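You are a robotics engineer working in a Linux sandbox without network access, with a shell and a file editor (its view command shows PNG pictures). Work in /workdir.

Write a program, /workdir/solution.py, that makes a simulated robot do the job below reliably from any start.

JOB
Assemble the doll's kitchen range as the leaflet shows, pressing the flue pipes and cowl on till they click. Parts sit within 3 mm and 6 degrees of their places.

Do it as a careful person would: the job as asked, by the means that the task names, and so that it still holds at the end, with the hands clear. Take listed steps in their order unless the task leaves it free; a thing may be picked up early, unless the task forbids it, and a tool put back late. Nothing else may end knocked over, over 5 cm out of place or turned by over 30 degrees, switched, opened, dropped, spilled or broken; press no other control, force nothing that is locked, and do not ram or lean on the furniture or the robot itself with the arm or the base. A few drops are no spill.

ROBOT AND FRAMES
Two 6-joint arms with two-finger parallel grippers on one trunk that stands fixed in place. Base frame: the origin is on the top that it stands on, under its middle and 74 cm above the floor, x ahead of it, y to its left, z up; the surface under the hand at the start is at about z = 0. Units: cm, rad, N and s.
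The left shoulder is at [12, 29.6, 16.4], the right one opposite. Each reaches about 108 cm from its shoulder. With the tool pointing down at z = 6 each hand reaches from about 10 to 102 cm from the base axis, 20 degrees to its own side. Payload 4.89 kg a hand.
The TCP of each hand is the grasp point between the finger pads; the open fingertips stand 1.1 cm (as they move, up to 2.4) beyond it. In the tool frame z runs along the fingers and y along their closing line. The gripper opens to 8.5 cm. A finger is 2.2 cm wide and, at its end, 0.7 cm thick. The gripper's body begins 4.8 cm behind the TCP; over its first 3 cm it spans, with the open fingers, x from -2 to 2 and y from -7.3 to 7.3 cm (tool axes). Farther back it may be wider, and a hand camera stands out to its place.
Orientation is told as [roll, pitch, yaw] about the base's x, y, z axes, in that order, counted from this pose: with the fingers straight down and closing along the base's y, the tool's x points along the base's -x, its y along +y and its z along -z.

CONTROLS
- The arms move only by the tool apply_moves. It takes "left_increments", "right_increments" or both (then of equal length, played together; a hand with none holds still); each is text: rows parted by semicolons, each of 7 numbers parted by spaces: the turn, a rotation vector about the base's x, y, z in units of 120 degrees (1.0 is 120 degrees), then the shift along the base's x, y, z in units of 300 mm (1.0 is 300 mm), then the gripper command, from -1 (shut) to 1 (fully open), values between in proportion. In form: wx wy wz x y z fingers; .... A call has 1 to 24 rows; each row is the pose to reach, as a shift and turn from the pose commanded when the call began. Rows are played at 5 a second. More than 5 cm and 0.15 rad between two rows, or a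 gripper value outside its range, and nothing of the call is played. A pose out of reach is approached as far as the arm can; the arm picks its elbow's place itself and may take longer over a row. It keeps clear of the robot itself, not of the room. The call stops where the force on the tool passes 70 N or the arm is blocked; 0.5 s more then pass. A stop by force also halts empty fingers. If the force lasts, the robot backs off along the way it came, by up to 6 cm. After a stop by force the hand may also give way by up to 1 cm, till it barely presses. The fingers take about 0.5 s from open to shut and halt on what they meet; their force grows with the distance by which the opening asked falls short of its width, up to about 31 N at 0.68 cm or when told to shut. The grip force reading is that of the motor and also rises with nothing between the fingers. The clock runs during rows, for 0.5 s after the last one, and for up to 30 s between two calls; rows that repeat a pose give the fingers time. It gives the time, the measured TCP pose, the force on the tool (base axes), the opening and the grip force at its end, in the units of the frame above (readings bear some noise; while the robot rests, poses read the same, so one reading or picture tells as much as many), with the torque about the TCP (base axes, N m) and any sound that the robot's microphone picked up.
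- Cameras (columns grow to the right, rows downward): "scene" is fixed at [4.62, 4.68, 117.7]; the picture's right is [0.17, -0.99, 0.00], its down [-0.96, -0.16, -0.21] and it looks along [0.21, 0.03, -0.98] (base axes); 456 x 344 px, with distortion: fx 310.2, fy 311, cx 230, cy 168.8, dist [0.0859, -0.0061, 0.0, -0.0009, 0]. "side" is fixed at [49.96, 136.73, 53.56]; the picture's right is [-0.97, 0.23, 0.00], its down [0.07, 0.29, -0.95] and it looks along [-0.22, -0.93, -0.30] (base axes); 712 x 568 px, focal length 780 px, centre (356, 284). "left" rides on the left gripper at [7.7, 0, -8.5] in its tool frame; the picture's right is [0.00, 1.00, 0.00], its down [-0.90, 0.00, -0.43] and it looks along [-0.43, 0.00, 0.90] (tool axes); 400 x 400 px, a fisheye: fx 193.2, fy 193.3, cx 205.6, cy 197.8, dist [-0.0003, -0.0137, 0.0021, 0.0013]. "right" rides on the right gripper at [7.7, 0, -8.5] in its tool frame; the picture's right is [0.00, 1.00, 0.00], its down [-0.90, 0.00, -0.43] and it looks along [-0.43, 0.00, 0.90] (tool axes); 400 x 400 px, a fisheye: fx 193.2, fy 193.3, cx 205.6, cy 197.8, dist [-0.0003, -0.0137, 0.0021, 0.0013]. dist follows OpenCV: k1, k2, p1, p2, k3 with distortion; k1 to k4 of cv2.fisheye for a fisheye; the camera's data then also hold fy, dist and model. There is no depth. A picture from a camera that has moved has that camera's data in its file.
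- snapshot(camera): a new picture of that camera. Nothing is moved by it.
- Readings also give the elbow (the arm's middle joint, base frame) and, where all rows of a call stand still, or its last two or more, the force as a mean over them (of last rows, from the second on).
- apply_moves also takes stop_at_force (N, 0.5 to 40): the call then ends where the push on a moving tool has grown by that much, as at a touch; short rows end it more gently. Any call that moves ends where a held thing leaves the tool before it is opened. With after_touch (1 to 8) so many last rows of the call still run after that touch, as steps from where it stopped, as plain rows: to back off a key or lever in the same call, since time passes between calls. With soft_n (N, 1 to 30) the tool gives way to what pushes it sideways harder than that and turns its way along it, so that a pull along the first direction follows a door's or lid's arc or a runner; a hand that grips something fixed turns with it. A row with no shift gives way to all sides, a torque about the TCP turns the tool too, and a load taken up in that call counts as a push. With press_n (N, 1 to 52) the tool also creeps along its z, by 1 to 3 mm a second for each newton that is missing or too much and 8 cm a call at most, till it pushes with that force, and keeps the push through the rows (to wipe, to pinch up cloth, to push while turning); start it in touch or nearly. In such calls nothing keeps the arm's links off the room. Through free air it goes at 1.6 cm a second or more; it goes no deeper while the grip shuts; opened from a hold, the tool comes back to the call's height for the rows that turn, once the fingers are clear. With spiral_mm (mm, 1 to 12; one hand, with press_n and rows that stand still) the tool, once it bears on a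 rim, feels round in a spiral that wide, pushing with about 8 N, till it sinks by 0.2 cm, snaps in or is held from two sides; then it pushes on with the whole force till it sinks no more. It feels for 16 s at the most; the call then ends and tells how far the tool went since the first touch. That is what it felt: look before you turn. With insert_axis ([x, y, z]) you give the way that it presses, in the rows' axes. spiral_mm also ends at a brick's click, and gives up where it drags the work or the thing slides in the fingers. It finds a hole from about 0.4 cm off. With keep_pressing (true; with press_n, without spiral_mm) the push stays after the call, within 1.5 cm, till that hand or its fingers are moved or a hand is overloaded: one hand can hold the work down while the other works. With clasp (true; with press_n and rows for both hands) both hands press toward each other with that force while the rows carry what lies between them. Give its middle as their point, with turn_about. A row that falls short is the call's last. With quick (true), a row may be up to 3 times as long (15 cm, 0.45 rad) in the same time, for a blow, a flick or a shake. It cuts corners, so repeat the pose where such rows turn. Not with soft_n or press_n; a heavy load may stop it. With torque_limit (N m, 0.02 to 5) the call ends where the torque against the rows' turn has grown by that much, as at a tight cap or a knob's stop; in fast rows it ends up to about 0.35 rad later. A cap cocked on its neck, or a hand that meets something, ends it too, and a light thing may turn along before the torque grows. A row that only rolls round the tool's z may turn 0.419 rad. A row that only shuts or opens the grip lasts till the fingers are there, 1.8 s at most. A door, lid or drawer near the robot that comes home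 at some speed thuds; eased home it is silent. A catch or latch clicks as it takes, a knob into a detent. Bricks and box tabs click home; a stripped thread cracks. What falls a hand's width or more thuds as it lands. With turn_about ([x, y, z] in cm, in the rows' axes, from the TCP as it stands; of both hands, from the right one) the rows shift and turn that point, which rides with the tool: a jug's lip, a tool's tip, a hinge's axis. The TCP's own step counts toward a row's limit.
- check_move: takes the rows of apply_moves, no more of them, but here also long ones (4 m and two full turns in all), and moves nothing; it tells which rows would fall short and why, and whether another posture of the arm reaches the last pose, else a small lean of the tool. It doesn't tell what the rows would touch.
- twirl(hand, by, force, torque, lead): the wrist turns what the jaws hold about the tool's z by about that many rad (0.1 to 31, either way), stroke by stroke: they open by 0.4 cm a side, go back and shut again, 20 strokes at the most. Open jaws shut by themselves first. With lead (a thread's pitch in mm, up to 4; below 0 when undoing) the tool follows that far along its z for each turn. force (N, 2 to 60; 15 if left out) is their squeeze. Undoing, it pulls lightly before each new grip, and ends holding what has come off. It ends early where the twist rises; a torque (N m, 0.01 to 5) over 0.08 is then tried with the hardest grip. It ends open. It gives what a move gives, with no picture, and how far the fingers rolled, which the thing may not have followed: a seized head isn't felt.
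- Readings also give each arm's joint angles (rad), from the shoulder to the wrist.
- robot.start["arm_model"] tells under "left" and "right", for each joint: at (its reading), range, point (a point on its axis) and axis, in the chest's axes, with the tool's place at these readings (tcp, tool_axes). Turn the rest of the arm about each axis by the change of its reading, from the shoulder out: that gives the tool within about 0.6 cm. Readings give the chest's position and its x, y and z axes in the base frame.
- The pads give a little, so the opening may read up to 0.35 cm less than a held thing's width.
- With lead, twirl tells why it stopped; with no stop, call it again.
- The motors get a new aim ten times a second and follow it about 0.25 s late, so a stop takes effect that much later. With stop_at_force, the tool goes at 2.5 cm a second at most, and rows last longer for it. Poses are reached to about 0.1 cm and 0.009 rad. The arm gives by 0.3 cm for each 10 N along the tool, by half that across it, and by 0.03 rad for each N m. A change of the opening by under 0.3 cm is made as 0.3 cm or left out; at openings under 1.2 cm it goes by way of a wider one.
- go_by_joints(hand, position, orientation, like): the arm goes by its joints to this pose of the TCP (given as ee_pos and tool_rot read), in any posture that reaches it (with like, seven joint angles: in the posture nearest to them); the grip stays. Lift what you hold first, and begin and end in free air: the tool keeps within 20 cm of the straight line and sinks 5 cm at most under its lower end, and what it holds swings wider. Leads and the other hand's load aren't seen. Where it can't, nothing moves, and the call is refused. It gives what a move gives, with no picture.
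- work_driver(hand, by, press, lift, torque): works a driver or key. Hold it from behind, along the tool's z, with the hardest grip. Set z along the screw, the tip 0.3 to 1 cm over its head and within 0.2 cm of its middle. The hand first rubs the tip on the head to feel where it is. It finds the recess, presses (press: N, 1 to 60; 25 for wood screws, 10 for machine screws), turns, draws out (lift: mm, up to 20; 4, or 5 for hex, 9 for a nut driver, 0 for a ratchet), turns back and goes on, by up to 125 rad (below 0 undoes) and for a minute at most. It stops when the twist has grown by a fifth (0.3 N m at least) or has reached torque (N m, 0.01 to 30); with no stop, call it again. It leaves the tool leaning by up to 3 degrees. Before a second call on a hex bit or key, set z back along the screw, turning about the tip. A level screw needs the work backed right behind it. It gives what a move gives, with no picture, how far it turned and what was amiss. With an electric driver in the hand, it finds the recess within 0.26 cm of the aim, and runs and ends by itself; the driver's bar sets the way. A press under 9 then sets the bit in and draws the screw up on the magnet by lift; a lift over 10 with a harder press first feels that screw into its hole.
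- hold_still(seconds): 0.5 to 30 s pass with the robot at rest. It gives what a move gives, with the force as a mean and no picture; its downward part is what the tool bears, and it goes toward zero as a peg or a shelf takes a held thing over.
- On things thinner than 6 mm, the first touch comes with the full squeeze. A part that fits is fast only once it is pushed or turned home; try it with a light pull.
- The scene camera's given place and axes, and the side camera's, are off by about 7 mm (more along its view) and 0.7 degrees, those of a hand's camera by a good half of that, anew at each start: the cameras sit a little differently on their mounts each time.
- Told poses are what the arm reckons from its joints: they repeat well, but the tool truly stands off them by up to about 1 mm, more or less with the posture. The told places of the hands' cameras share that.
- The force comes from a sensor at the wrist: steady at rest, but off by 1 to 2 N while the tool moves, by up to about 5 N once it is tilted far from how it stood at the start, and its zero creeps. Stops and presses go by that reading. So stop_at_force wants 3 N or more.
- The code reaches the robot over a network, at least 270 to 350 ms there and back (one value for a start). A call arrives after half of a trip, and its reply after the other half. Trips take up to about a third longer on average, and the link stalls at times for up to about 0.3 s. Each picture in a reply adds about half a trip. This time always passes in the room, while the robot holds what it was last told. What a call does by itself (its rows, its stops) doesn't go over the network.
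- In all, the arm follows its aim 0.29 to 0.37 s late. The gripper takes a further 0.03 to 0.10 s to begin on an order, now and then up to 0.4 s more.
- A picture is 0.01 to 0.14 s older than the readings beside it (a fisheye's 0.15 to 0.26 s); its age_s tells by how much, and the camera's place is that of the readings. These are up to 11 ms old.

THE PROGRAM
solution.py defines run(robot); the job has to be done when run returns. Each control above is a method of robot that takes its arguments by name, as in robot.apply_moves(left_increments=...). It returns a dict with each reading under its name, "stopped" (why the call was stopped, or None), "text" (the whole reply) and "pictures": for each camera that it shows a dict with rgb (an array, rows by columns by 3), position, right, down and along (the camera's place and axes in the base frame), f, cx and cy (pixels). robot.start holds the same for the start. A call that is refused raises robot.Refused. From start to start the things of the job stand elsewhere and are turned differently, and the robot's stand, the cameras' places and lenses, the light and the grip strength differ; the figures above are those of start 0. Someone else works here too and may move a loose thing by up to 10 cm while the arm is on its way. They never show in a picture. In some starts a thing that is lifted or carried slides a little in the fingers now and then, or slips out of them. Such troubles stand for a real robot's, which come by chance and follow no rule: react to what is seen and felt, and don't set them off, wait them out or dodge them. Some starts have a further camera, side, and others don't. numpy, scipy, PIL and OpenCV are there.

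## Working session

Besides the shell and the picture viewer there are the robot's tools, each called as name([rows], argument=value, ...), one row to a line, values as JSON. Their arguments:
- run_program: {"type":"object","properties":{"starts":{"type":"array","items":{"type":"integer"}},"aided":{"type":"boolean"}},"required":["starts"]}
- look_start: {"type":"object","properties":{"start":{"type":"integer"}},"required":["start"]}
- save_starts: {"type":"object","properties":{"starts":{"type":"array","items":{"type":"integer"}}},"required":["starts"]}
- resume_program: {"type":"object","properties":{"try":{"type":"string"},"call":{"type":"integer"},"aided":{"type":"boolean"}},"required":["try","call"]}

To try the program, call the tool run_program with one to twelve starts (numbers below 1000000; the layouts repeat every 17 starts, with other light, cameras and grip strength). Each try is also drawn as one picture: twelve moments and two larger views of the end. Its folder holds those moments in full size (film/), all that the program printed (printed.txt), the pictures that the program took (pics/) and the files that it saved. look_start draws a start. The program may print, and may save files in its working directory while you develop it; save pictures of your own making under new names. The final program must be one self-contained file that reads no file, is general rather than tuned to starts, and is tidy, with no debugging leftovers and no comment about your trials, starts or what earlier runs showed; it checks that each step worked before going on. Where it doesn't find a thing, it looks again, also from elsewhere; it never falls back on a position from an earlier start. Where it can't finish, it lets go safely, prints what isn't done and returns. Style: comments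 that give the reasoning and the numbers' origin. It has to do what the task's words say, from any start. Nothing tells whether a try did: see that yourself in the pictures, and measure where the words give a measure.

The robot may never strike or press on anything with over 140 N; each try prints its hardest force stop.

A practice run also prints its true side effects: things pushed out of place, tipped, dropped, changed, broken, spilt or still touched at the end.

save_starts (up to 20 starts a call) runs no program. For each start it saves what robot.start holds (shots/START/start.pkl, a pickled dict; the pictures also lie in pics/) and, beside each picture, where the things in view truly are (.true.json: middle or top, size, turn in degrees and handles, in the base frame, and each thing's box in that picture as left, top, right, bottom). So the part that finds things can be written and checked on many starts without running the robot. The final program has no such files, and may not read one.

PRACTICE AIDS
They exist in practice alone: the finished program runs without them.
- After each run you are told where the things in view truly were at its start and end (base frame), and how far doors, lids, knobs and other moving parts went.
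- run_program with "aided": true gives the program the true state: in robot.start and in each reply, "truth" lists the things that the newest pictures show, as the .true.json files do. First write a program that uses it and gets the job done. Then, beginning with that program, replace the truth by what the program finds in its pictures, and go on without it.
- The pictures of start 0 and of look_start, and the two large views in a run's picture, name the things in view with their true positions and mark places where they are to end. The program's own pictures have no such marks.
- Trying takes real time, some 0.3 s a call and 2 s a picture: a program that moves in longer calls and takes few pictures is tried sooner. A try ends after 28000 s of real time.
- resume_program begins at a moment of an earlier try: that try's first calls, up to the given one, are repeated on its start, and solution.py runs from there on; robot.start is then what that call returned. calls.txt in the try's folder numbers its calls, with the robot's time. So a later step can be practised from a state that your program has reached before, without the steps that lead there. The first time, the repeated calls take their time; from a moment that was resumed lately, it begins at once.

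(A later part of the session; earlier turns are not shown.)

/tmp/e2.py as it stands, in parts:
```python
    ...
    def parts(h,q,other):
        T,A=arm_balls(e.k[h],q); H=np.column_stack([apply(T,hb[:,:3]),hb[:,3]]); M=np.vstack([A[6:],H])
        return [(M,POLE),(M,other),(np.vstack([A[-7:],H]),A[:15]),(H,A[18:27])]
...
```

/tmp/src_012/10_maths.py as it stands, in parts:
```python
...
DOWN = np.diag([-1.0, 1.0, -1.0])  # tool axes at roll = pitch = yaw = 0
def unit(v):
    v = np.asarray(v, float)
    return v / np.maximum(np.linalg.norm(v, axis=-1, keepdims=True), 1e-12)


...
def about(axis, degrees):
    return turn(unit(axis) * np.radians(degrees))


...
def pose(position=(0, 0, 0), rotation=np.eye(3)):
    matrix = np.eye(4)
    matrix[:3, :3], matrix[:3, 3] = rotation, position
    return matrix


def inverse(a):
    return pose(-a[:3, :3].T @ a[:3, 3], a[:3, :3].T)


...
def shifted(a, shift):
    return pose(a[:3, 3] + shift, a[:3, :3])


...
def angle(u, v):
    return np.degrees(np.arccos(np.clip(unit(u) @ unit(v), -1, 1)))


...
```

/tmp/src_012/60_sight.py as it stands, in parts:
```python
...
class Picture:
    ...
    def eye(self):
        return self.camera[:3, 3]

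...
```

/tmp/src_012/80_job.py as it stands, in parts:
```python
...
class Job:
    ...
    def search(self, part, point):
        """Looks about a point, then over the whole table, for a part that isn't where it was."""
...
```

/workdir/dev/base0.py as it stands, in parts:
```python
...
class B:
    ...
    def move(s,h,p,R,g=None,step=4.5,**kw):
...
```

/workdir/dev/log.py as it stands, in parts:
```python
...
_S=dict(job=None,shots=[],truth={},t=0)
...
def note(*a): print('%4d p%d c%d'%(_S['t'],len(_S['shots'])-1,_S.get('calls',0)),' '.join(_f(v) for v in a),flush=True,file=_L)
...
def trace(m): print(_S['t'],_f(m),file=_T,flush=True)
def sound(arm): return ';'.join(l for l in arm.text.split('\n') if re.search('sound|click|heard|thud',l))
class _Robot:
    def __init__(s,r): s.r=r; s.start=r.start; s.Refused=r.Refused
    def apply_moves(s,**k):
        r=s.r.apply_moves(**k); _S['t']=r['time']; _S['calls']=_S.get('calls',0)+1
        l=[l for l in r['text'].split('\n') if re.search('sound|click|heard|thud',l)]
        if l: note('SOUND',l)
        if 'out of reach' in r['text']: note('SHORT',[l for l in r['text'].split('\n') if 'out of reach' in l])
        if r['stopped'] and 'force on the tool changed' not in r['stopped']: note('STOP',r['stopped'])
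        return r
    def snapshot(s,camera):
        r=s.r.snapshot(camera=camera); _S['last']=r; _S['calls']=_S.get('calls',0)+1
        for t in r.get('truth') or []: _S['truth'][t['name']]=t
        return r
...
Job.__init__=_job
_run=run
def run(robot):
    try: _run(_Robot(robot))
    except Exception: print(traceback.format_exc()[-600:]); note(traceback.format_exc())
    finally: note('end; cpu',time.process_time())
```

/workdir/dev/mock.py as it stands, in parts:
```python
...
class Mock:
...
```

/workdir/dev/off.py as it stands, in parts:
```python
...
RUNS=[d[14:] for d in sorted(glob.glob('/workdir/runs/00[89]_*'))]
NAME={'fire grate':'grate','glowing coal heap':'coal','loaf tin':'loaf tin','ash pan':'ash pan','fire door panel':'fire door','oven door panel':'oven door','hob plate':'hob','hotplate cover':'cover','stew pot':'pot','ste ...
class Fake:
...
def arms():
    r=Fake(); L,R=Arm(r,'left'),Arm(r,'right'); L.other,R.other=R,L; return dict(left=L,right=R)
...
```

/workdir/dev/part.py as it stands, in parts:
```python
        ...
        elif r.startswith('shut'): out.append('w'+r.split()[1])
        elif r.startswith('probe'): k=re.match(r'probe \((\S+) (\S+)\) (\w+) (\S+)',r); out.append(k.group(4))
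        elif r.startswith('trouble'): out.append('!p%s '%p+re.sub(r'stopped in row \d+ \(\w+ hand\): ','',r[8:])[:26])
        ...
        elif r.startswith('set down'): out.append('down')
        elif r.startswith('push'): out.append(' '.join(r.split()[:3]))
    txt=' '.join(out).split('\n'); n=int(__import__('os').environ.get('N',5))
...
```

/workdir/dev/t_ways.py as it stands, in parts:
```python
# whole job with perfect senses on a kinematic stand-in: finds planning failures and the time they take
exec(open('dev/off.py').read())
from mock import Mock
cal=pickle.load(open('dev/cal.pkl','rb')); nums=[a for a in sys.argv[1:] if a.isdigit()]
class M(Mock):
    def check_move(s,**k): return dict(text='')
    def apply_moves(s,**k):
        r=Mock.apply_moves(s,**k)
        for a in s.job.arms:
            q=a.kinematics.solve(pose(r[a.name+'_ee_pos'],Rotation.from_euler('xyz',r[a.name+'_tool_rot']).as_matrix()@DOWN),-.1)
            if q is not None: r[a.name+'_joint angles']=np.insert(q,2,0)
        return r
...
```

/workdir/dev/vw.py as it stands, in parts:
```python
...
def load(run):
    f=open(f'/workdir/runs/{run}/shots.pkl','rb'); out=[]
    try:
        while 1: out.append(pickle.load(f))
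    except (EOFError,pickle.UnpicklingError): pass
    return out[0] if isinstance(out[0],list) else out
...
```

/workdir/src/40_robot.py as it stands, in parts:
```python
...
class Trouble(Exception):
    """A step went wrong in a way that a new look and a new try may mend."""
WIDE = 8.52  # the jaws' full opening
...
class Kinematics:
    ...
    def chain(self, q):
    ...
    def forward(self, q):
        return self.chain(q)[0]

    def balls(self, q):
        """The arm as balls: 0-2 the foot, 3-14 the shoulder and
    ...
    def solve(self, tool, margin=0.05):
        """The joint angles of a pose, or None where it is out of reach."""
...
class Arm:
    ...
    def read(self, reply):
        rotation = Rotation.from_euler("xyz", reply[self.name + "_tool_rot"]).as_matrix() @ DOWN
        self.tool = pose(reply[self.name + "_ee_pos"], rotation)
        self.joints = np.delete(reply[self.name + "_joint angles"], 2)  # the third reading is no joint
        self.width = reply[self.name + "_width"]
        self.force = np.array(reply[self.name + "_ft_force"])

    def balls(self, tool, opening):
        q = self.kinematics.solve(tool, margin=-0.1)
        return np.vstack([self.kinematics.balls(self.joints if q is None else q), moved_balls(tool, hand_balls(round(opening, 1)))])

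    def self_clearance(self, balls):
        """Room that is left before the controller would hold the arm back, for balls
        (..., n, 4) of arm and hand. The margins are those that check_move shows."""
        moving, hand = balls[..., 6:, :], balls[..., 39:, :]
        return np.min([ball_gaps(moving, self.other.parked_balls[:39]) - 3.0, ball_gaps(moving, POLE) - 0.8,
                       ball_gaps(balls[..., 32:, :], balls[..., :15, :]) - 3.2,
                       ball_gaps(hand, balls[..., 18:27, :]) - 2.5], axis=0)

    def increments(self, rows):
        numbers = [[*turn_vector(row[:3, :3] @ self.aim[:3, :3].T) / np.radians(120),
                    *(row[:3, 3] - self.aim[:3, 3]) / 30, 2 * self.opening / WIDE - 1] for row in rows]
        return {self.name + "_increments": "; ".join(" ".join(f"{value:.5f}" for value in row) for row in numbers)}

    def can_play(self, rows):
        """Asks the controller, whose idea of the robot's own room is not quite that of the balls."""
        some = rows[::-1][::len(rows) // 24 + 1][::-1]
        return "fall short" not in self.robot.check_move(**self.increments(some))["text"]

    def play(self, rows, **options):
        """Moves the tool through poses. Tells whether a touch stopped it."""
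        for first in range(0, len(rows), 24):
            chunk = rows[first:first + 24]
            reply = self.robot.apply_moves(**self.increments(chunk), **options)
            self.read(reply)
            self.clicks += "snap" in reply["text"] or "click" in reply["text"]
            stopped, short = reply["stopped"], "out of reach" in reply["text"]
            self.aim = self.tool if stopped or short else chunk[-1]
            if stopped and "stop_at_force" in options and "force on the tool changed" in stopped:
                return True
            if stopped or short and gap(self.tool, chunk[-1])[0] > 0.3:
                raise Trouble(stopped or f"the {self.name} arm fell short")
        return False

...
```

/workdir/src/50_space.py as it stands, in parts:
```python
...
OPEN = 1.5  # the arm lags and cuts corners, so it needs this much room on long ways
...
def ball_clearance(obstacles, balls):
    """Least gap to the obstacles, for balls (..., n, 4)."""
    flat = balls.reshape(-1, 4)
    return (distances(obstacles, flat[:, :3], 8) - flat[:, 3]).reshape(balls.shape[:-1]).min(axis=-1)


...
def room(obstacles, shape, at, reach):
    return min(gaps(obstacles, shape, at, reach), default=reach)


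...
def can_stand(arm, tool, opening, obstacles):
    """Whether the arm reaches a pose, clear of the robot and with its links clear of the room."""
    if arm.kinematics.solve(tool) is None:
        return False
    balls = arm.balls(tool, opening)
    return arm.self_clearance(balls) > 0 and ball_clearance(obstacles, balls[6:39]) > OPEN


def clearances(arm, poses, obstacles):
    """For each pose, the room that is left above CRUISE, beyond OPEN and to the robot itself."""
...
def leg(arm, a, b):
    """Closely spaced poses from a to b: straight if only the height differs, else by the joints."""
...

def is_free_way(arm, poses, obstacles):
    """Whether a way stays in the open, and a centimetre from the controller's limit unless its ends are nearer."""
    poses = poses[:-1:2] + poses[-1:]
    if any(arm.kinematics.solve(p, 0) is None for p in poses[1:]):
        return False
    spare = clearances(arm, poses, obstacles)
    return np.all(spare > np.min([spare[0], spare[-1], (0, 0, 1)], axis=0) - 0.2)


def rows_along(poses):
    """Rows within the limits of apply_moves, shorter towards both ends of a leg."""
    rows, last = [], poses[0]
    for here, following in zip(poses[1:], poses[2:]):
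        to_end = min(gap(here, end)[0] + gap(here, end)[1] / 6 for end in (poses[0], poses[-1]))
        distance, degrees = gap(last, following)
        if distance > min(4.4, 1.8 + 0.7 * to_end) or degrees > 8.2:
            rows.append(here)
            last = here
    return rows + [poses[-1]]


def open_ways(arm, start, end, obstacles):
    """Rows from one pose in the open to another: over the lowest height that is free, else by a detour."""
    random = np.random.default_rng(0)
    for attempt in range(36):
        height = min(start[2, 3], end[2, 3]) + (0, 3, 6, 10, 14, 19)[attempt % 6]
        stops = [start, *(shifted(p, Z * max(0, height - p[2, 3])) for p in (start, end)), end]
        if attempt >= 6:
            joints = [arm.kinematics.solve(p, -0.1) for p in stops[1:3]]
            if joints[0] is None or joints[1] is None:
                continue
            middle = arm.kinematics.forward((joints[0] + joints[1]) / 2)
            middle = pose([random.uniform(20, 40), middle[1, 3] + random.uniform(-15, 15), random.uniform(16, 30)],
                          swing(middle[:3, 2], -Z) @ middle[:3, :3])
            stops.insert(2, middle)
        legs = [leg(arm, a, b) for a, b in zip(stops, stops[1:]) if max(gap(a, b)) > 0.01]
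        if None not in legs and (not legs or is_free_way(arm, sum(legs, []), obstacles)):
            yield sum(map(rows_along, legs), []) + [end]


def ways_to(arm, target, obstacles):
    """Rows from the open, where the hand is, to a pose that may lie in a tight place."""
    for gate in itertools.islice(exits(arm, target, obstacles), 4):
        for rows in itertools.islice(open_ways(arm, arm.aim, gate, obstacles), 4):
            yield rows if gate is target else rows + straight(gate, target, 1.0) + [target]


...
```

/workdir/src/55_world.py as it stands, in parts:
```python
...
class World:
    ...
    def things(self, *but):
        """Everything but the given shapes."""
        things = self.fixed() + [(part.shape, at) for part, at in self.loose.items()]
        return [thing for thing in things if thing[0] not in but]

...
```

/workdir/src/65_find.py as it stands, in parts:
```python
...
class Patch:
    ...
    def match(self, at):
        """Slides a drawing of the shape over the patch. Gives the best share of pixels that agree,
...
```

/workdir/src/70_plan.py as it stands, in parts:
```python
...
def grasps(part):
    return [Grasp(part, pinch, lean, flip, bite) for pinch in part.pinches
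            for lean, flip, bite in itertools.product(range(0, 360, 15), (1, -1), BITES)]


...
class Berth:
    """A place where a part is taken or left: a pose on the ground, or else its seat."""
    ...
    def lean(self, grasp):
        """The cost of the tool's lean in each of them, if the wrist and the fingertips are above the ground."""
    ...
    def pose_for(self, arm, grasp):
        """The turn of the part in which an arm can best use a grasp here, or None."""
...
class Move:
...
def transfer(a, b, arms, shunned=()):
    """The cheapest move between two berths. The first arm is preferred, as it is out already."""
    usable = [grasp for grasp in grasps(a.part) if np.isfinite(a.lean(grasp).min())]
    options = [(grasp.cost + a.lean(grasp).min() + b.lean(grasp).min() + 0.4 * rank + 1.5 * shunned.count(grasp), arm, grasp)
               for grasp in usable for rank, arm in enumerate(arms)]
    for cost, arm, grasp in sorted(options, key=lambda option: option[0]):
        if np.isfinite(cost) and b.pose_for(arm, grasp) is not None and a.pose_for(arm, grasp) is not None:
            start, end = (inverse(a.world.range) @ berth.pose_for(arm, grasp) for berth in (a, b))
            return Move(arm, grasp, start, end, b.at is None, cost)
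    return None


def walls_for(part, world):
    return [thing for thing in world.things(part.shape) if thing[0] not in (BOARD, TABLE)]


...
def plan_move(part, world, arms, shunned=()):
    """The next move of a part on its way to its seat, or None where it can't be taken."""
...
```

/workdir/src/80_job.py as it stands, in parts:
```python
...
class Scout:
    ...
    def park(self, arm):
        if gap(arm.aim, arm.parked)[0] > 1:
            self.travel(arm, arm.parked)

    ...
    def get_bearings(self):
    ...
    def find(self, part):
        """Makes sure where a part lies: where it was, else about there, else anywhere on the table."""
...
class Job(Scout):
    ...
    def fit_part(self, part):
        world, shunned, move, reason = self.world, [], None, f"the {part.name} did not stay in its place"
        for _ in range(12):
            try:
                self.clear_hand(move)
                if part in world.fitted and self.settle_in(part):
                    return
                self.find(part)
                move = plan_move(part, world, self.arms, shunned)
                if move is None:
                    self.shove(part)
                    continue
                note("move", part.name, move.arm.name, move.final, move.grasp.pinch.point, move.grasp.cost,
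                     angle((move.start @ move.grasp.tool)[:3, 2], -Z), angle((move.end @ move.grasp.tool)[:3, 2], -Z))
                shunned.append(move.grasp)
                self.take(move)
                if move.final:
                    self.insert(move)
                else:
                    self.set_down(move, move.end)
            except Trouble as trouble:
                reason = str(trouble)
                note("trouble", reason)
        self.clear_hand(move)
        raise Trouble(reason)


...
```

```bash
cd /workdir && ./py - <<'EOF'
import re
s=open('src/50_space.py').read()
a=s.index('def is_free_way'); b=s.index('def rows_along')
s=s[:a]+s[b:]
a=s.index('def open_ways'); b=s.index('def ways_to')
s=s[:a]+'''def detours(kinematics, start, end, is_free):
    """Stops on the way between two poses. Trees of random steps grow from both until they see each other."""
    random, ends = np.random.default_rng(0), [kinematics.solve(p, -0.1) for p in (start, end)]
    trees = [[(q, [p])] for q, p in zip(ends, (start, end)) if q is not None]
    for side in (0, 1) * 500 if len(trees) == 2 else ():
        aim = ends[side] + random.uniform() ** 2 * (ends[1 - side] - ends[side]) + random.normal(0, 0.5, 6)
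        q, way = min(trees[side], key=lambda node: np.linalg.norm(node[0] - aim))
        stop = kinematics.forward(q + random.uniform(0.1, 0.6) * unit(aim - q))
        q = kinematics.solve(stop)
        if q is not None and stop[2, 2] < -0.3 and is_free(way[-1], stop):
            trees[side].append((q, way + [stop]))
            rest = min(trees[1 - side], key=lambda node: np.linalg.norm(node[0] - q))[1]
            if is_free(stop, rest[-1]):
                stops = (way + [stop] + rest[::-1])[::1 - 2 * side]
                for i in range(len(stops) - 2, 0, -1):
                    if is_free(stops[i - 1], stops[i + 1]):
                        del stops[i]
                yield stops


def open_ways(arm, start, end, obstacles):
    """Rows from one pose in the open to another: over the lowest height that is free, else by a detour.
    They stay in the open, and a centimetre from the controller's limit unless the ends are nearer."""
    least = np.min([*clearances(arm, [start, end], obstacles), (0, 0, 1)], axis=0) - 0.2

    def is_free(a, b):
        poses = leg(arm, a, b)
        return poses is not None and all(
            all(arm.kinematics.solve(p, 0) is not None for p in some) and np.all(clearances(arm, some, obstacles) > least)
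            for some in (poses[-2::-8], poses[1::2]))

    heights = min(start[2, 3], end[2, 3]) + np.array([0, 3, 6, 10, 14, 19])
    arches = ([start, *(shifted(p, Z * (height - p[2, 3])) for p in (start, end) if height > p[2, 3] + 0.01), end] for height in heights)
    for stops in itertools.chain((stops for stops in arches if all(map(is_free, stops, stops[1:]))),
                                 detours(arm.kinematics, start, end, is_free)):
        yield [row for a, b in zip(stops, stops[1:]) for row in rows_along(leg(arm, a, b))] + [end]


'''+s[b:]
open('src/50_space.py','w').write(s)
s=open('src/70_plan.py').read()
a=s.index('    for cost, arm, grasp in sorted(options'); b=s.index('def walls_for')
s=s[:a]+'''    best = None
    for cost, arm, grasp in sorted(options, key=lambda option: option[0]):
        if cost >= (best.cost - 0.3 if best else np.inf):
            break
        if b.pose_for(arm, grasp) is not None and a.pose_for(arm, grasp) is not None:
            poses = [berth.pose_for(arm, grasp) for berth in (a, b)]
            # Where the arm all but meets the robot, its ways in and out are hard to find.
            cost += sum(max(0, 2 - arm.self_clearance(arm.balls(at @ grasp.tool, WIDE))) for at in poses)
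            if best is None or cost < best.cost:
                best = Move(arm, grasp, *(inverse(a.world.range) @ at for at in poses), b.at is None, cost)
    return best


'''+s[b:]
s=s.replace("+ 1.5 * shunned.count(grasp), arm, grasp)","+ 1.5 * shunned.count(grasp) + 0.3 * shunned.count(arm), arm, grasp)")
s=s.replace('''"""The cheapest move between two berths. The first arm is preferred, as it is out already."""''','''"""The cheapest move between two berths. The first arm is preferred, as
    it is out already, and so are grasps and arms that haven't been tried."""''')
open('src/70_plan.py','w').write(s)
s=open('src/80_job.py').read()
s=s.replace("shunned.append(move.grasp)","shunned += [move.grasp, move.arm]")
open('src/80_job.py','w').write(s)
EOF
time ./py dev/t_ways.py 2 23; cat /tmp/o_find.txt
```

```text
L2 cpu 83 sim 855 calls 322 grate:r0 loaf :r0 coal:r0>r0 ash p:r1 oven :r3 fire :shove r1>r3 hob:r0 long :r1>r1 brass:r0>r0 cowl:r0 pot:!!hover: no free way was found for the left arm (52s) cover:l0 kettl:l0 lid:l0
L6 cpu 37 sim 832 calls 307 grate:r0 loaf :r0>r0 coal:r0 ash p:r4 oven :r3 fire :r1>r3 hob:r0 long :r1>r1 brass:r0 cowl:r0 pot:r5 cover:r0 kettl:r0 lid:r0
2 57s 
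23 62s 
7 67s 
9 65s 
18 63s 
20 62s 
real	2m2.121s
user	2m1.258s
sys	0m0.071s
```

```bash
cd /workdir && cat > /tmp/dbg2.py <<'EOF'
exec(open('dev/off.py').read())
from mock import Mock
cal=pickle.load(open('dev/cal.pkl','rb')); run=[r for r in RUNS if r[9:]=='2'][0]
R=Mock(0); J=Job(R); W=J.world; W.range=cal[run,'at']; L=pickle.load(open('dev/loose_old/loose2.pkl','rb')); W.met={'oven door'}
i=[p.name for p in J.parts].index('pot'); p=J.parts[i]
W.loose={q:L[q.name] for q in J.parts[i:]}; W.fitted={q:pose(q.seat) for q in J.parts[:i]}
print({q.name:(a[:3,3].round(1),round(angle(a[:3,2],Z))) for q,a in W.loose.items()}, W.range[:3,3])
here,seat=Berth(p,W,W.loose[p]),Berth(p,W)
for arm in J.arms:
    o=[]
    for g in grasps(p):
        if np.isfinite(here.lean(g).min()) and g.cost<.4:
            at=here.pose_for(arm,g)
            if at is not None:
                t=at@g.tool; o.append((round(arm.self_clearance(arm.balls(t,WIDE)),1),round(angle(t[:3,2],-Z)),p.pinches.index(g.pinch),seat.pose_for(arm,g) is not None))
    print(arm.name,len(o),sorted(o)[::-1][:12])
m=plan_move(p,W,J.arms); print(m.arm.name,m.cost,m.final)
EOF
./py /tmp/dbg2.py
```

```text
{'pot': (array([  4.4, -26.6,  -0. ]), 0), 'cover': (array([11. , -3.6, -0. ]), 0), 'kettle': (array([ 46.8, -14.4,   0.8]), 0), 'lid': (array([25.6, -6.1,  0.9]), 0)} [25.174  7.043  0.869]
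left 0 []
right 24 [(np.float64(3.1), 60, 1, False), (np.float64(3.1), 60, 1, False), (np.float64(2.9), 45, 3, False), (np.float64(2.9), 45, 3, False), (np.float64(2.9), 45, 3, False), (np.float64(2.9), 45, 3, False), (np.float64(2.7), 45, 2, False), (np.float64(2.7), 45, 2, False), (np.float64(2.7), 45, 2, False), (np.float64(2.7), 45, 2, False), (np.float64(2.6), 45, 2, False), (np.float64(2.6), 45, 2, False)]
left 3.342307464710932 True
```

```bash
cd /workdir && cat > /tmp/dbg3.py <<'EOF'
exec(open('dev/off.py').read())
A=arms(); W=World(); ob=W.things()
leans=[np.eye(3)]+[about(about(Z,a)@X,b) for b in (20,40,55) for a in range(0,360,45)]
print('     '+''.join('%4d'%y for y in range(60,-61,-4)))
for x in range(26,-7,-4):
    row=''
    for y in range(60,-61,-4):
        best=-9
        for arm in A.values():
            for l in leans:
                for r in (0,90,180,270):
                    t=pose([x,y,3],l@about(Z,r)@DOWN)
                    if arm.kinematics.solve(t,.15) is None: continue
                    b=arm.balls(t,4)
                    c=arm.self_clearance(b)
                    if c>best and ball_clearance(ob,b[6:39])>OPEN and ball_clearance(ob[1:],b[39:])>0: best=c
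                    if best>3: break
                if best>3: break
        row+='%4s'%('.' if best>3 else 'X' if best<0 else '%.1f'%best)
    print('%4d '%x+row)
EOF
./py /tmp/dbg3.py; ./py - <<'EOF'
import pickle,glob,numpy as np
P=[]
for f in glob.glob('/workdir/dev/loose_old/*.pkl'):
    for n,a in pickle.load(open(f,'rb')).items():
        if a[0,3]<12 or abs(a[1,3])>44: P.append((n[:5],int(round(a[0,3])),int(round(a[1,3]))))
print(sorted(P,key=lambda t:t[2]))
EOF
```

```text
       60  56  52  48  44  40  36  32  28  24  20  16  12   8   4   0  -4  -8 -12 -16 -20 -24 -28 -32 -36 -40 -44 -48 -52 -56 -60
  26    .   .   .   .   .   .   .   .   .   .   .   .   .   .   .   .   .   .   .   .   .   .   .   .   .   .   .   .   .   .   X
  22    .   .   .   .   .   .   .   .   .   .   .   .   .   .   .   .   .   .   .   .   .   .   .   .   .   .   .   .   .   .   X
  18    .   . 2.6 0.9 0.1 0.6 1.5   .   .   .   .   .   .   .   .   .   .   .   .   .   .   .   . 2.9 1.3   X   X 0.3 0.1 1.1   X
  14    .   . 0.2   X   X   X   X 0.4   .   .   .   .   .   .   .   .   .   .   .   .   .   .   . 0.1   X   X   X   X   X   X   X
  10    . 2.5   X   X   X   X   X   X 2.9   .   .   .   .   .   .   .   .   .   .   .   .   . 2.5   X   X   X   X   X   X   X   X
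   6    . 2.0   X   X   X   X   X   X 2.1   .   .   .   . 2.7   X   X   X 2.7   .   .   .   . 2.0   X   X   X   X   X   X   X   X
   2    . 2.5   X   X   X   X   X   X 2.5   .   .   .   . 1.8   X   X   X 1.6   .   .   .   . 2.5   X   X   X   X   X   X   X   X
  -2    .   .   X   X   X   X   X 0.2   .   .   .   .   . 1.7   X   X   X 1.7   .   .   .   .   . 0.2   X   X   X   X   X   X   X
  -6    .   . 2.9 1.3   X   X 1.4 2.6   .   .   .   .   . 2.7   X   X   X 2.7   .   .   .   .   . 2.6 1.4   X   X   X   X   X   X
[('brass', 40, -47), ('pot', 4, -27), ('lid', 5, -21), ('cover', 10, -16), ('cover', 3, -14), ('cover', 11, -13), ('cover', 7, -13), ('lid', 5, -10), ('pot', 10, -7), ('cover', 11, -4), ('cover', 10, 0), ('loaf ', 9, 0), ('coal', 11, 0), ('cover', 8, 1), ('coal', 11, 2), ('grate', 10, 8), ('cover', 9, 9), ('lid', 10, 11), ('grate', 11, 12), ('grate', 4, 17), ('loaf ', 9, 17), ('grate', 12, 23), ('grate', 11, 24), ('coal', 7, 24), ('coal', 6, 25), ('grate', 12, 25), ('loaf ', 3, 27), ('coal', 4, 28), ('loaf ', 2, 30), ('loaf ', 27, 44), ('coal', 22, 48)]
```

```bash
cd /workdir && ./py - <<'EOF'
s=open('src/70_plan.py').read()
a=s.index('    best = None\n    for cost, arm'); b=s.index('def walls_for')
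s=s[:a]+'''    for cost, arm, grasp in sorted(options, key=lambda option: option[0]):
        if np.isfinite(cost) and b.pose_for(arm, grasp) is not None and a.pose_for(arm, grasp) is not None:
            start, end = (inverse(a.world.range) @ berth.pose_for(arm, grasp) for berth in (a, b))
            return Move(arm, grasp, start, end, b.at is None, cost)
    return None


'''+s[b:]
open('src/70_plan.py','w').write(s)
s=open('src/50_space.py').read()
s=s.replace('''clear of the robot and with its links clear of the room."""''','''a centimetre clear of the robot and with its links clear of the room."""''').replace("return arm.self_clearance(balls) > 0 and","return arm.self_clearance(balls) > 1 and")
open('src/50_space.py','w').write(s)
EOF
time timeout 570 ./py dev/t_ways.py 2 7 9 18 20 22 25 27 29;  cat /tmp/o_find.txt
```

```text
L2 cpu 42 sim 881 calls 327 grate:r0 loaf :r0 coal:r0>r0 ash p:r1 oven :r3 fire :shove r1>r3 hob:r0 long :r1>r1 brass:r0>r0 cowl:r0 pot:r4 cover:r0 kettl:r0 lid:r0
L7 cpu 38 sim 858 calls 319 grate:r0>r0 loaf :l1>l0 coal:l0 ash p:l0 oven :l3 fire :l1>l3 hob:l0 long :l1 brass:l0 cowl:l0 pot:l5 cover:l0 kettl:l0 lid:r0
L9 cpu 45 sim 844 calls 314 grate:r0>r0 loaf :r0>r0 coal:l0 ash p:l1 oven :l3 fire :l1>l3 hob:l0 long :r0 brass:r0 cowl:r0 pot:r5 cover:r0 kettl:r0 lid:r0
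L1 cpu 28 sim 757 calls 288 grate:l0 loaf :l0 coal:r0 ash p:r1 oven :r3 fire :r1>r3 hob:r0 long :r1 brass:r0>r0 cowl:r0 pot:r5 cover:r0 kettl:r0 lid:r0
L3 cpu 75 sim 854 calls 311 grate:r0 loaf :r0 coal:l0>l0 ash p:l1 oven :l3 fire :r1>r3 hob:r0 long :r1 brass:r0 cowl:r0 pot:r3>r5 (50s) cover:r0 kettl:r0 lid:r0
L5 cpu 22 sim 809 calls 296 grate:l0 loaf :r0 coal:r0 ash p:r1 oven :r3 fire :r2>r3 hob:r0 long :r2>r1 brass:r0 cowl:r0 pot:r5 cover:r0 kettl:r0 lid:r0
L8 cpu 37 sim 837 calls 309 grate:r0 loaf :r0 coal:r0 ash p:r1 oven :r3 fire :r1>r4 hob:r0 long :r1>r1 brass:r0>r0 cowl:r0 pot:r5 cover:r0 kettl:r2 lid:r0
L10 cpu 24 sim 802 calls 299 grate:l0 loaf :r0 coal:r0 ash p:r0 oven :r3 fire :l1>l3 hob:l0 long :r1 brass:r0>r0 cowl:r0 pot:r0 cover:r0 kettl:r0 lid:r0
L12 cpu 56 sim 898 calls 336 grate:r0>r0 loaf :r0 coal:r0 ash p:r1 oven :r3 fire :r2>r1>r3 hob:r0 long :r3>r1 brass:r0>r0 cowl:r0 pot:r5>r5 cover:r0 kettl:r0 lid:r0
2 57s 
23 62s 
7 67s 
9 65s 
18 63s 
20 62s 
22 58s 
25 68s 
27 60s 
29 64s pot d0.0 t89
30 56s 
31 58s 
34 55s 
38 61s 
real	6m15.561s
user	6m11.560s
sys	0m0.187s
```

```bash
cd /workdir && cat dev/e5.py | head -40; cat dev/build.sh; ls runs | tail -15; grep -h "heard" runs/016*/log.txt | cut -c1-150 | sort | uniq -c | sort -rn | head -5; cat dev/show.py; cat dev/lay.py
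```

```text
import os,sys
sys.path.insert(0,'/workdir/dev')
def note(*a): pass
def trace(*a): pass
def run(robot):
    from lay import truth
    n=int(os.getcwd().split('start')[1]); T=truth(n%17); j=Job(robot); W=j.world
    W.range=pose([25.2,T['oven door panel']['centre'][1]-25,.9]); L,R=j.arms
    def down(p,tip,w,roll): return pose([p[0],p[1],tip+finger_tip(w)],about(Z,roll)@DOWN)
    def goto(arm,t): j.use(arm); j.travel(arm,t)
    def pinch(arm,p,z0,h,w,roll,lift=False):
        t=down(p,z0+h,w,roll); arm.opening=w+1.6; arm.line(shifted(t,2*Z)); arm.home_in(shifted(t,1*Z),-.6*Z); touched=arm.feel(-Z,1,5); f=arm.force; z=arm.tool[2,3]
        arm.set_jaws(0); print('h',h,'roll',roll,'touched',touched,'tip %.2f'%(arm.tool[2,3]-finger_tip(arm.width)-z0),'width',arm.width,'dF',(arm.force-f).round(1))
        if lift:
            try:
                arm.line(shifted(arm.aim,2*Z),.5); print('  lifted',arm.width); robot.snapshot(camera=arm.name); arm.feel(-Z,2,3)
            except Trouble as e: print('  ',e)
        arm.set_jaws(w+1.6); arm.line(shifted(arm.aim,2*Z))
    def find(name):
        t=T[name]
        for _ in range(2):
            p=t['centre']; A=next(A for A in (L,R) if all(can_stand(A,down(p,h,3.2,r),WIDE,W.fixed()) and A.self_clearance(A.balls(down(p,h,3.2,r),WIDE))>2 for h in (1,9) for r in (0,40,t['yaw'] if 'kettle' in name else 0)))
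            goto(A,down(p,9,3.2,0)); t=next(x for x in robot.snapshot(camera=A.name)['truth'] if x['name']==name)
        return A,t['centre'],t
    def now(A,name): return next(x for x in robot.snapshot(camera=A.name)['truth'] if x['name']==name)
    def drag(name,d,mode,off=0):
        A,p,t=find(name); A.set_jaws(0); top=t['foot_top_z'][1]; roll=0
        if off: roll=t['yaw']-90; p=np.array(p)+off*about(Z,roll)@Y; roll=(roll+90)%180-90
        j.travel(A,down(p,top+1.2,0,roll)); f0=A.force; touched=A.feel(-Z,3,3,(0,3)); z=A.tool[2,3]-finger_tip(0); a=A.tool[:3,3]
        if mode=='rows':
            A.line(shifted(A.tool,-.15*Z)); f=A.force-f0; A.line(shifted(A.aim,np.array([*d,0])),.25)
        else:
            f=A.force-f0; A.line(shifted(A.aim,np.array([*d,0])),.25,press_n=4); A.aim=A.tool
        g=A.force-f0; b=A.tool[:3,3]; A.line(shifted(A.aim,5*Z)); A.set_jaws(8); u=now(A,name); T[name]=u
        print(name,mode,'tip z %.2f top %.1f'%(z,top),'F',f.round(1),g.round(1),'hand',(b-a).round(2),'part',(np.array(u['centre'])-t['centre']).round(2),t['yaw'],u['yaw'],t['tilt'],u['tilt'],flush=True)
    for name,d,off in (('glowing coal heap',(1,0),0),('fire door panel',(0,2),.7),('tiny kettle',(2,0),0),('long flue pipe',(0,2),0),('flue cowl',(2,0),0)):
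        try: drag(name,np.array(d),'rows',off); drag(name,-np.array(d),'press',off)
        except Exception as e: print(name,repr(e))
#!/bin/sh
# usage: build.sh [extra files]: concatenates src/*.py (+ extras) into solution.py
cd /workdir; cat src/*.py "$@" > solution.py; python3 -m py_compile solution.py
012_start59
012_start60
012_start61
012_start62
012_start64
012_start66
012_start67
013_start0
013_start12
013_start4
013_start8
014_start0
014_start4
015_start12
016_start12
# show.py run:index[:part] ... -> /tmp/a.png, crops with the believed pose drawn
exec(open('dev/off.py').read())
ims=[]; size=int(os.environ.get('S',300)); cols=int(os.environ.get('C',4))
for a in sys.argv[1:]:
    r,i,*n=a.split(':'); r=[d[14:] for d in glob.glob('/workdir/runs/%03d_start%s'%tuple([int(r.split('/')[0]),r.split('/')[1]]))][0]
    for j in i.split(','):
        p=shot(r,int(j)); W=p.W
        if n and n[0]=='all': ims.append(cv2.resize((255*(p.d['rgb']/255.)**.7).astype(np.uint8),(size,size),interpolation=cv2.INTER_CUBIC)); continue
        part=PARTS[n[0]] if n else p.load[0]
        at=p.load[1] if p.load and p.load[0] is part else W.loose[part] if part in W.loose else W.range@W.fitted.get(part,pose(part.seat))
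        im=draw(p,part.shape,at,W.things(part.shape),size=size,pad=int(os.environ.get('P',20))); cv2.putText(im,j,(3,14),0,.5,(0,255,0),1); ims.append(im)
        t=p.d['truth'].get(TRUE[part.name]); print(r,j,p.d['tag'],t and (t['centre'],t['yaw'],t['tilt']))
sheet(ims,cols,'/tmp/a.png')
import json,numpy as np,cv2,glob
def truth(i):
    T={}
    for f in sorted(glob.glob(f'/workdir/shots/{i}/pics/*.true.json')):
        for t in json.load(open(f))['things']: T[t['name']]=t
    return T
SH={'fire grate':'grate','glowing coal heap':'coal','loaf tin':'tin','ash pan':'pan','fire door panel':'fdoor','oven door panel':'odoor','hob plate':'hob','hotplate cover':'cover','stew pot':'pot','stew pot lid':'lid','tiny kettle':'kettle','long flue pipe':'long','brass flue pipe':'brass','flue cowl':'cowl'}
if __name__=='__main__':
    for n,s in []:
        print(s)
        print('  '+' | '.join('%d:%.0f,%.0f%s'%(i,t[n]['centre'][0],t[n]['centre'][1],(' t%d'%t[n]['tilt'] if t[n]['tilt']>2 and s not in('long','brass') else '')) if n in t else '%d:?'%i for i in range(17) for t in [truth(i)]))

    ims=[]
    for i in range(17):
        im=np.full((200,330,3),255,np.uint8); s=3.
        def P(x,y): return (int(165-y*s),int(175-x*s))
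        T=truth(i); yb=T['oven door panel']['centre'][1]-25
        cv2.rectangle(im,P(17.5,yb-39),P(49.5,yb+39),(180,200,220),-1); cv2.rectangle(im,P(19,yb-9),P(29.5,yb+9),(60,100,60),-1)
        for c,r in(((6,42),7.5),((6,-42),7.5),((0,0),5.5)): cv2.circle(im,P(*c),int(r*s),(120,120,120),-1)
        for n,k in SH.items():
            if n in T:
                t=T[n]; sz=t['size'][:2] if t['tilt']<60 else [t['size'][0],t['size'][2]]
                b=cv2.boxPoints(((t['centre'][0],t['centre'][1]),sz,t['yaw'])); cv2.fillPoly(im,[np.array([P(*p) for p in b])],(0,0,220))
                cv2.putText(im,k[:3],P(t['centre'][0]+2,t['centre'][1]+3),0,.33,(0,0,0),1,cv2.LINE_AA)
        cv2.putText(im,str(i),(5,15),0,.5,(0,0,0),1); ims.append(im[...,::-1])
    from vw import sheet; sheet(ims,4,'/tmp/a.png')grep: runs/016*/log.txt: No such file or directory
```

```bash
cd /workdir && ./py - <<'EOF'
s=open('dev/log.py').read()
s=s.replace('''def sound(arm): return ';'.join(l for l in arm.text.split('\\n') if re.search('sound|click|heard|thud',l))\n''','')
s=s.replace("    def snapshot(s,camera):","""    def check_move(s,**k):
        r=s.r.check_move(**k); _S['calls']=_S.get('calls',0)+1
        if 'fall short' in r['text']: note('CANNOT',r['text'][:200].replace('\\n',' '))
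        return r
    def snapshot(s,camera):""")
a=s.index('_run=run')
s=s[:a]+'''_run=run
def _quick(robot,names):
    job=Job(robot); job.get_bearings(); note('found',[p.name for p in job.parts if p not in job.world.loose])
    for p in job.parts:
        if names and p.name not in names or p.host and p.host not in [q.name for q in job.world.fitted]: continue
        t=_S['t']
        try: job.fit_part(p); note('DONE',p.name,_S['t']-t)
        except Exception as e:
            note('FAILED',p.name,repr(e) if isinstance(e,Trouble) else traceback.format_exc()); print('FAILED',p.name,repr(e)[:100])
            if job.arms[0].load: break
    job.park(job.arms[0])
def run(robot):
    import os
    n=int(os.getcwd().split('start')[1].split('_')[0]) if 'start' in os.getcwd() else -1
    try: _quick(_Robot(robot),SUBSETS[n]) if n in SUBSETS else _run(_Robot(robot))
    except Exception: print(traceback.format_exc()[-600:]); note(traceback.format_exc())
    finally: note('end; cpu',time.process_time())
'''
open('dev/log.py','w').write(s)
s=open('src/40_robot.py').read()
s=s.replace('''        return "fall short" not in self.robot.check_move(**self.increments(some))["text"]
''','''        return "fall short" not in self.call(self.robot.check_move, some)["text"]
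''').replace('''reply = self.robot.apply_moves(**self.increments(chunk), **options)''','''reply = self.call(self.robot.apply_moves, chunk, **options)''')
s=s.replace('''    def increments(self, rows):
''','''    def call(self, control, rows, **options):
''').replace('''        return {self.name + "_increments": "; ".join(" ".join(f"{value:.5f}" for value in row) for row in numbers)}
''','''        options[self.name + "_increments"] = "; ".join(" ".join(f"{value:.5f}" for value in row) for row in numbers)
        try:
            return control(**options)
        except self.robot.Refused as refusal:
            raise Trouble(f"a move was refused: {refusal}") from refusal
''')
open('src/40_robot.py','w').write(s)
s=open('dev/part.py').read()
s=s.replace(r"k=re.match(r'probe \((\S+) (\S+)\) (\w+) (\S+)',r); out.append(k.group(4))",r"k=re.match(r'probe \(.*?\) (\w+) (\S+)',r); out.append(k.group(2))")
s=s.replace("elif r.startswith('push'): out.append(' '.join(r.split()[:3]))","elif r.startswith(('push','rub','DONE','FAILED','shove','search')): out.append(' '.join(r.split()[:4]))")
open('dev/part.py','w').write(s)
EOF
cat > dev/sub.py <<'EOF'
_A1=('grate','coal'); _A2=('loaf tin','ash pan','oven door','fire door'); _B1=('hob','long pipe','brass pipe','cowl'); _B2=('hob','pot','cover','kettle','lid')
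SUBSETS={68:_A1,71:_A1,75:_A1, 70:_A2,73:_A2,80:_A2, 69:_B1,76:_B1,74:_B1, 72:_B2,78:_B2,77:_B2}
EOF
dev/build.sh dev/sub.py dev/log.py; cat /tmp/o_find.txt | tail -3; ls runs/013_start0
```

```text
34 55s 
38 61s 
45 58s 
calls.txt
film
film.png
pics
printed.txt
solution.py
```

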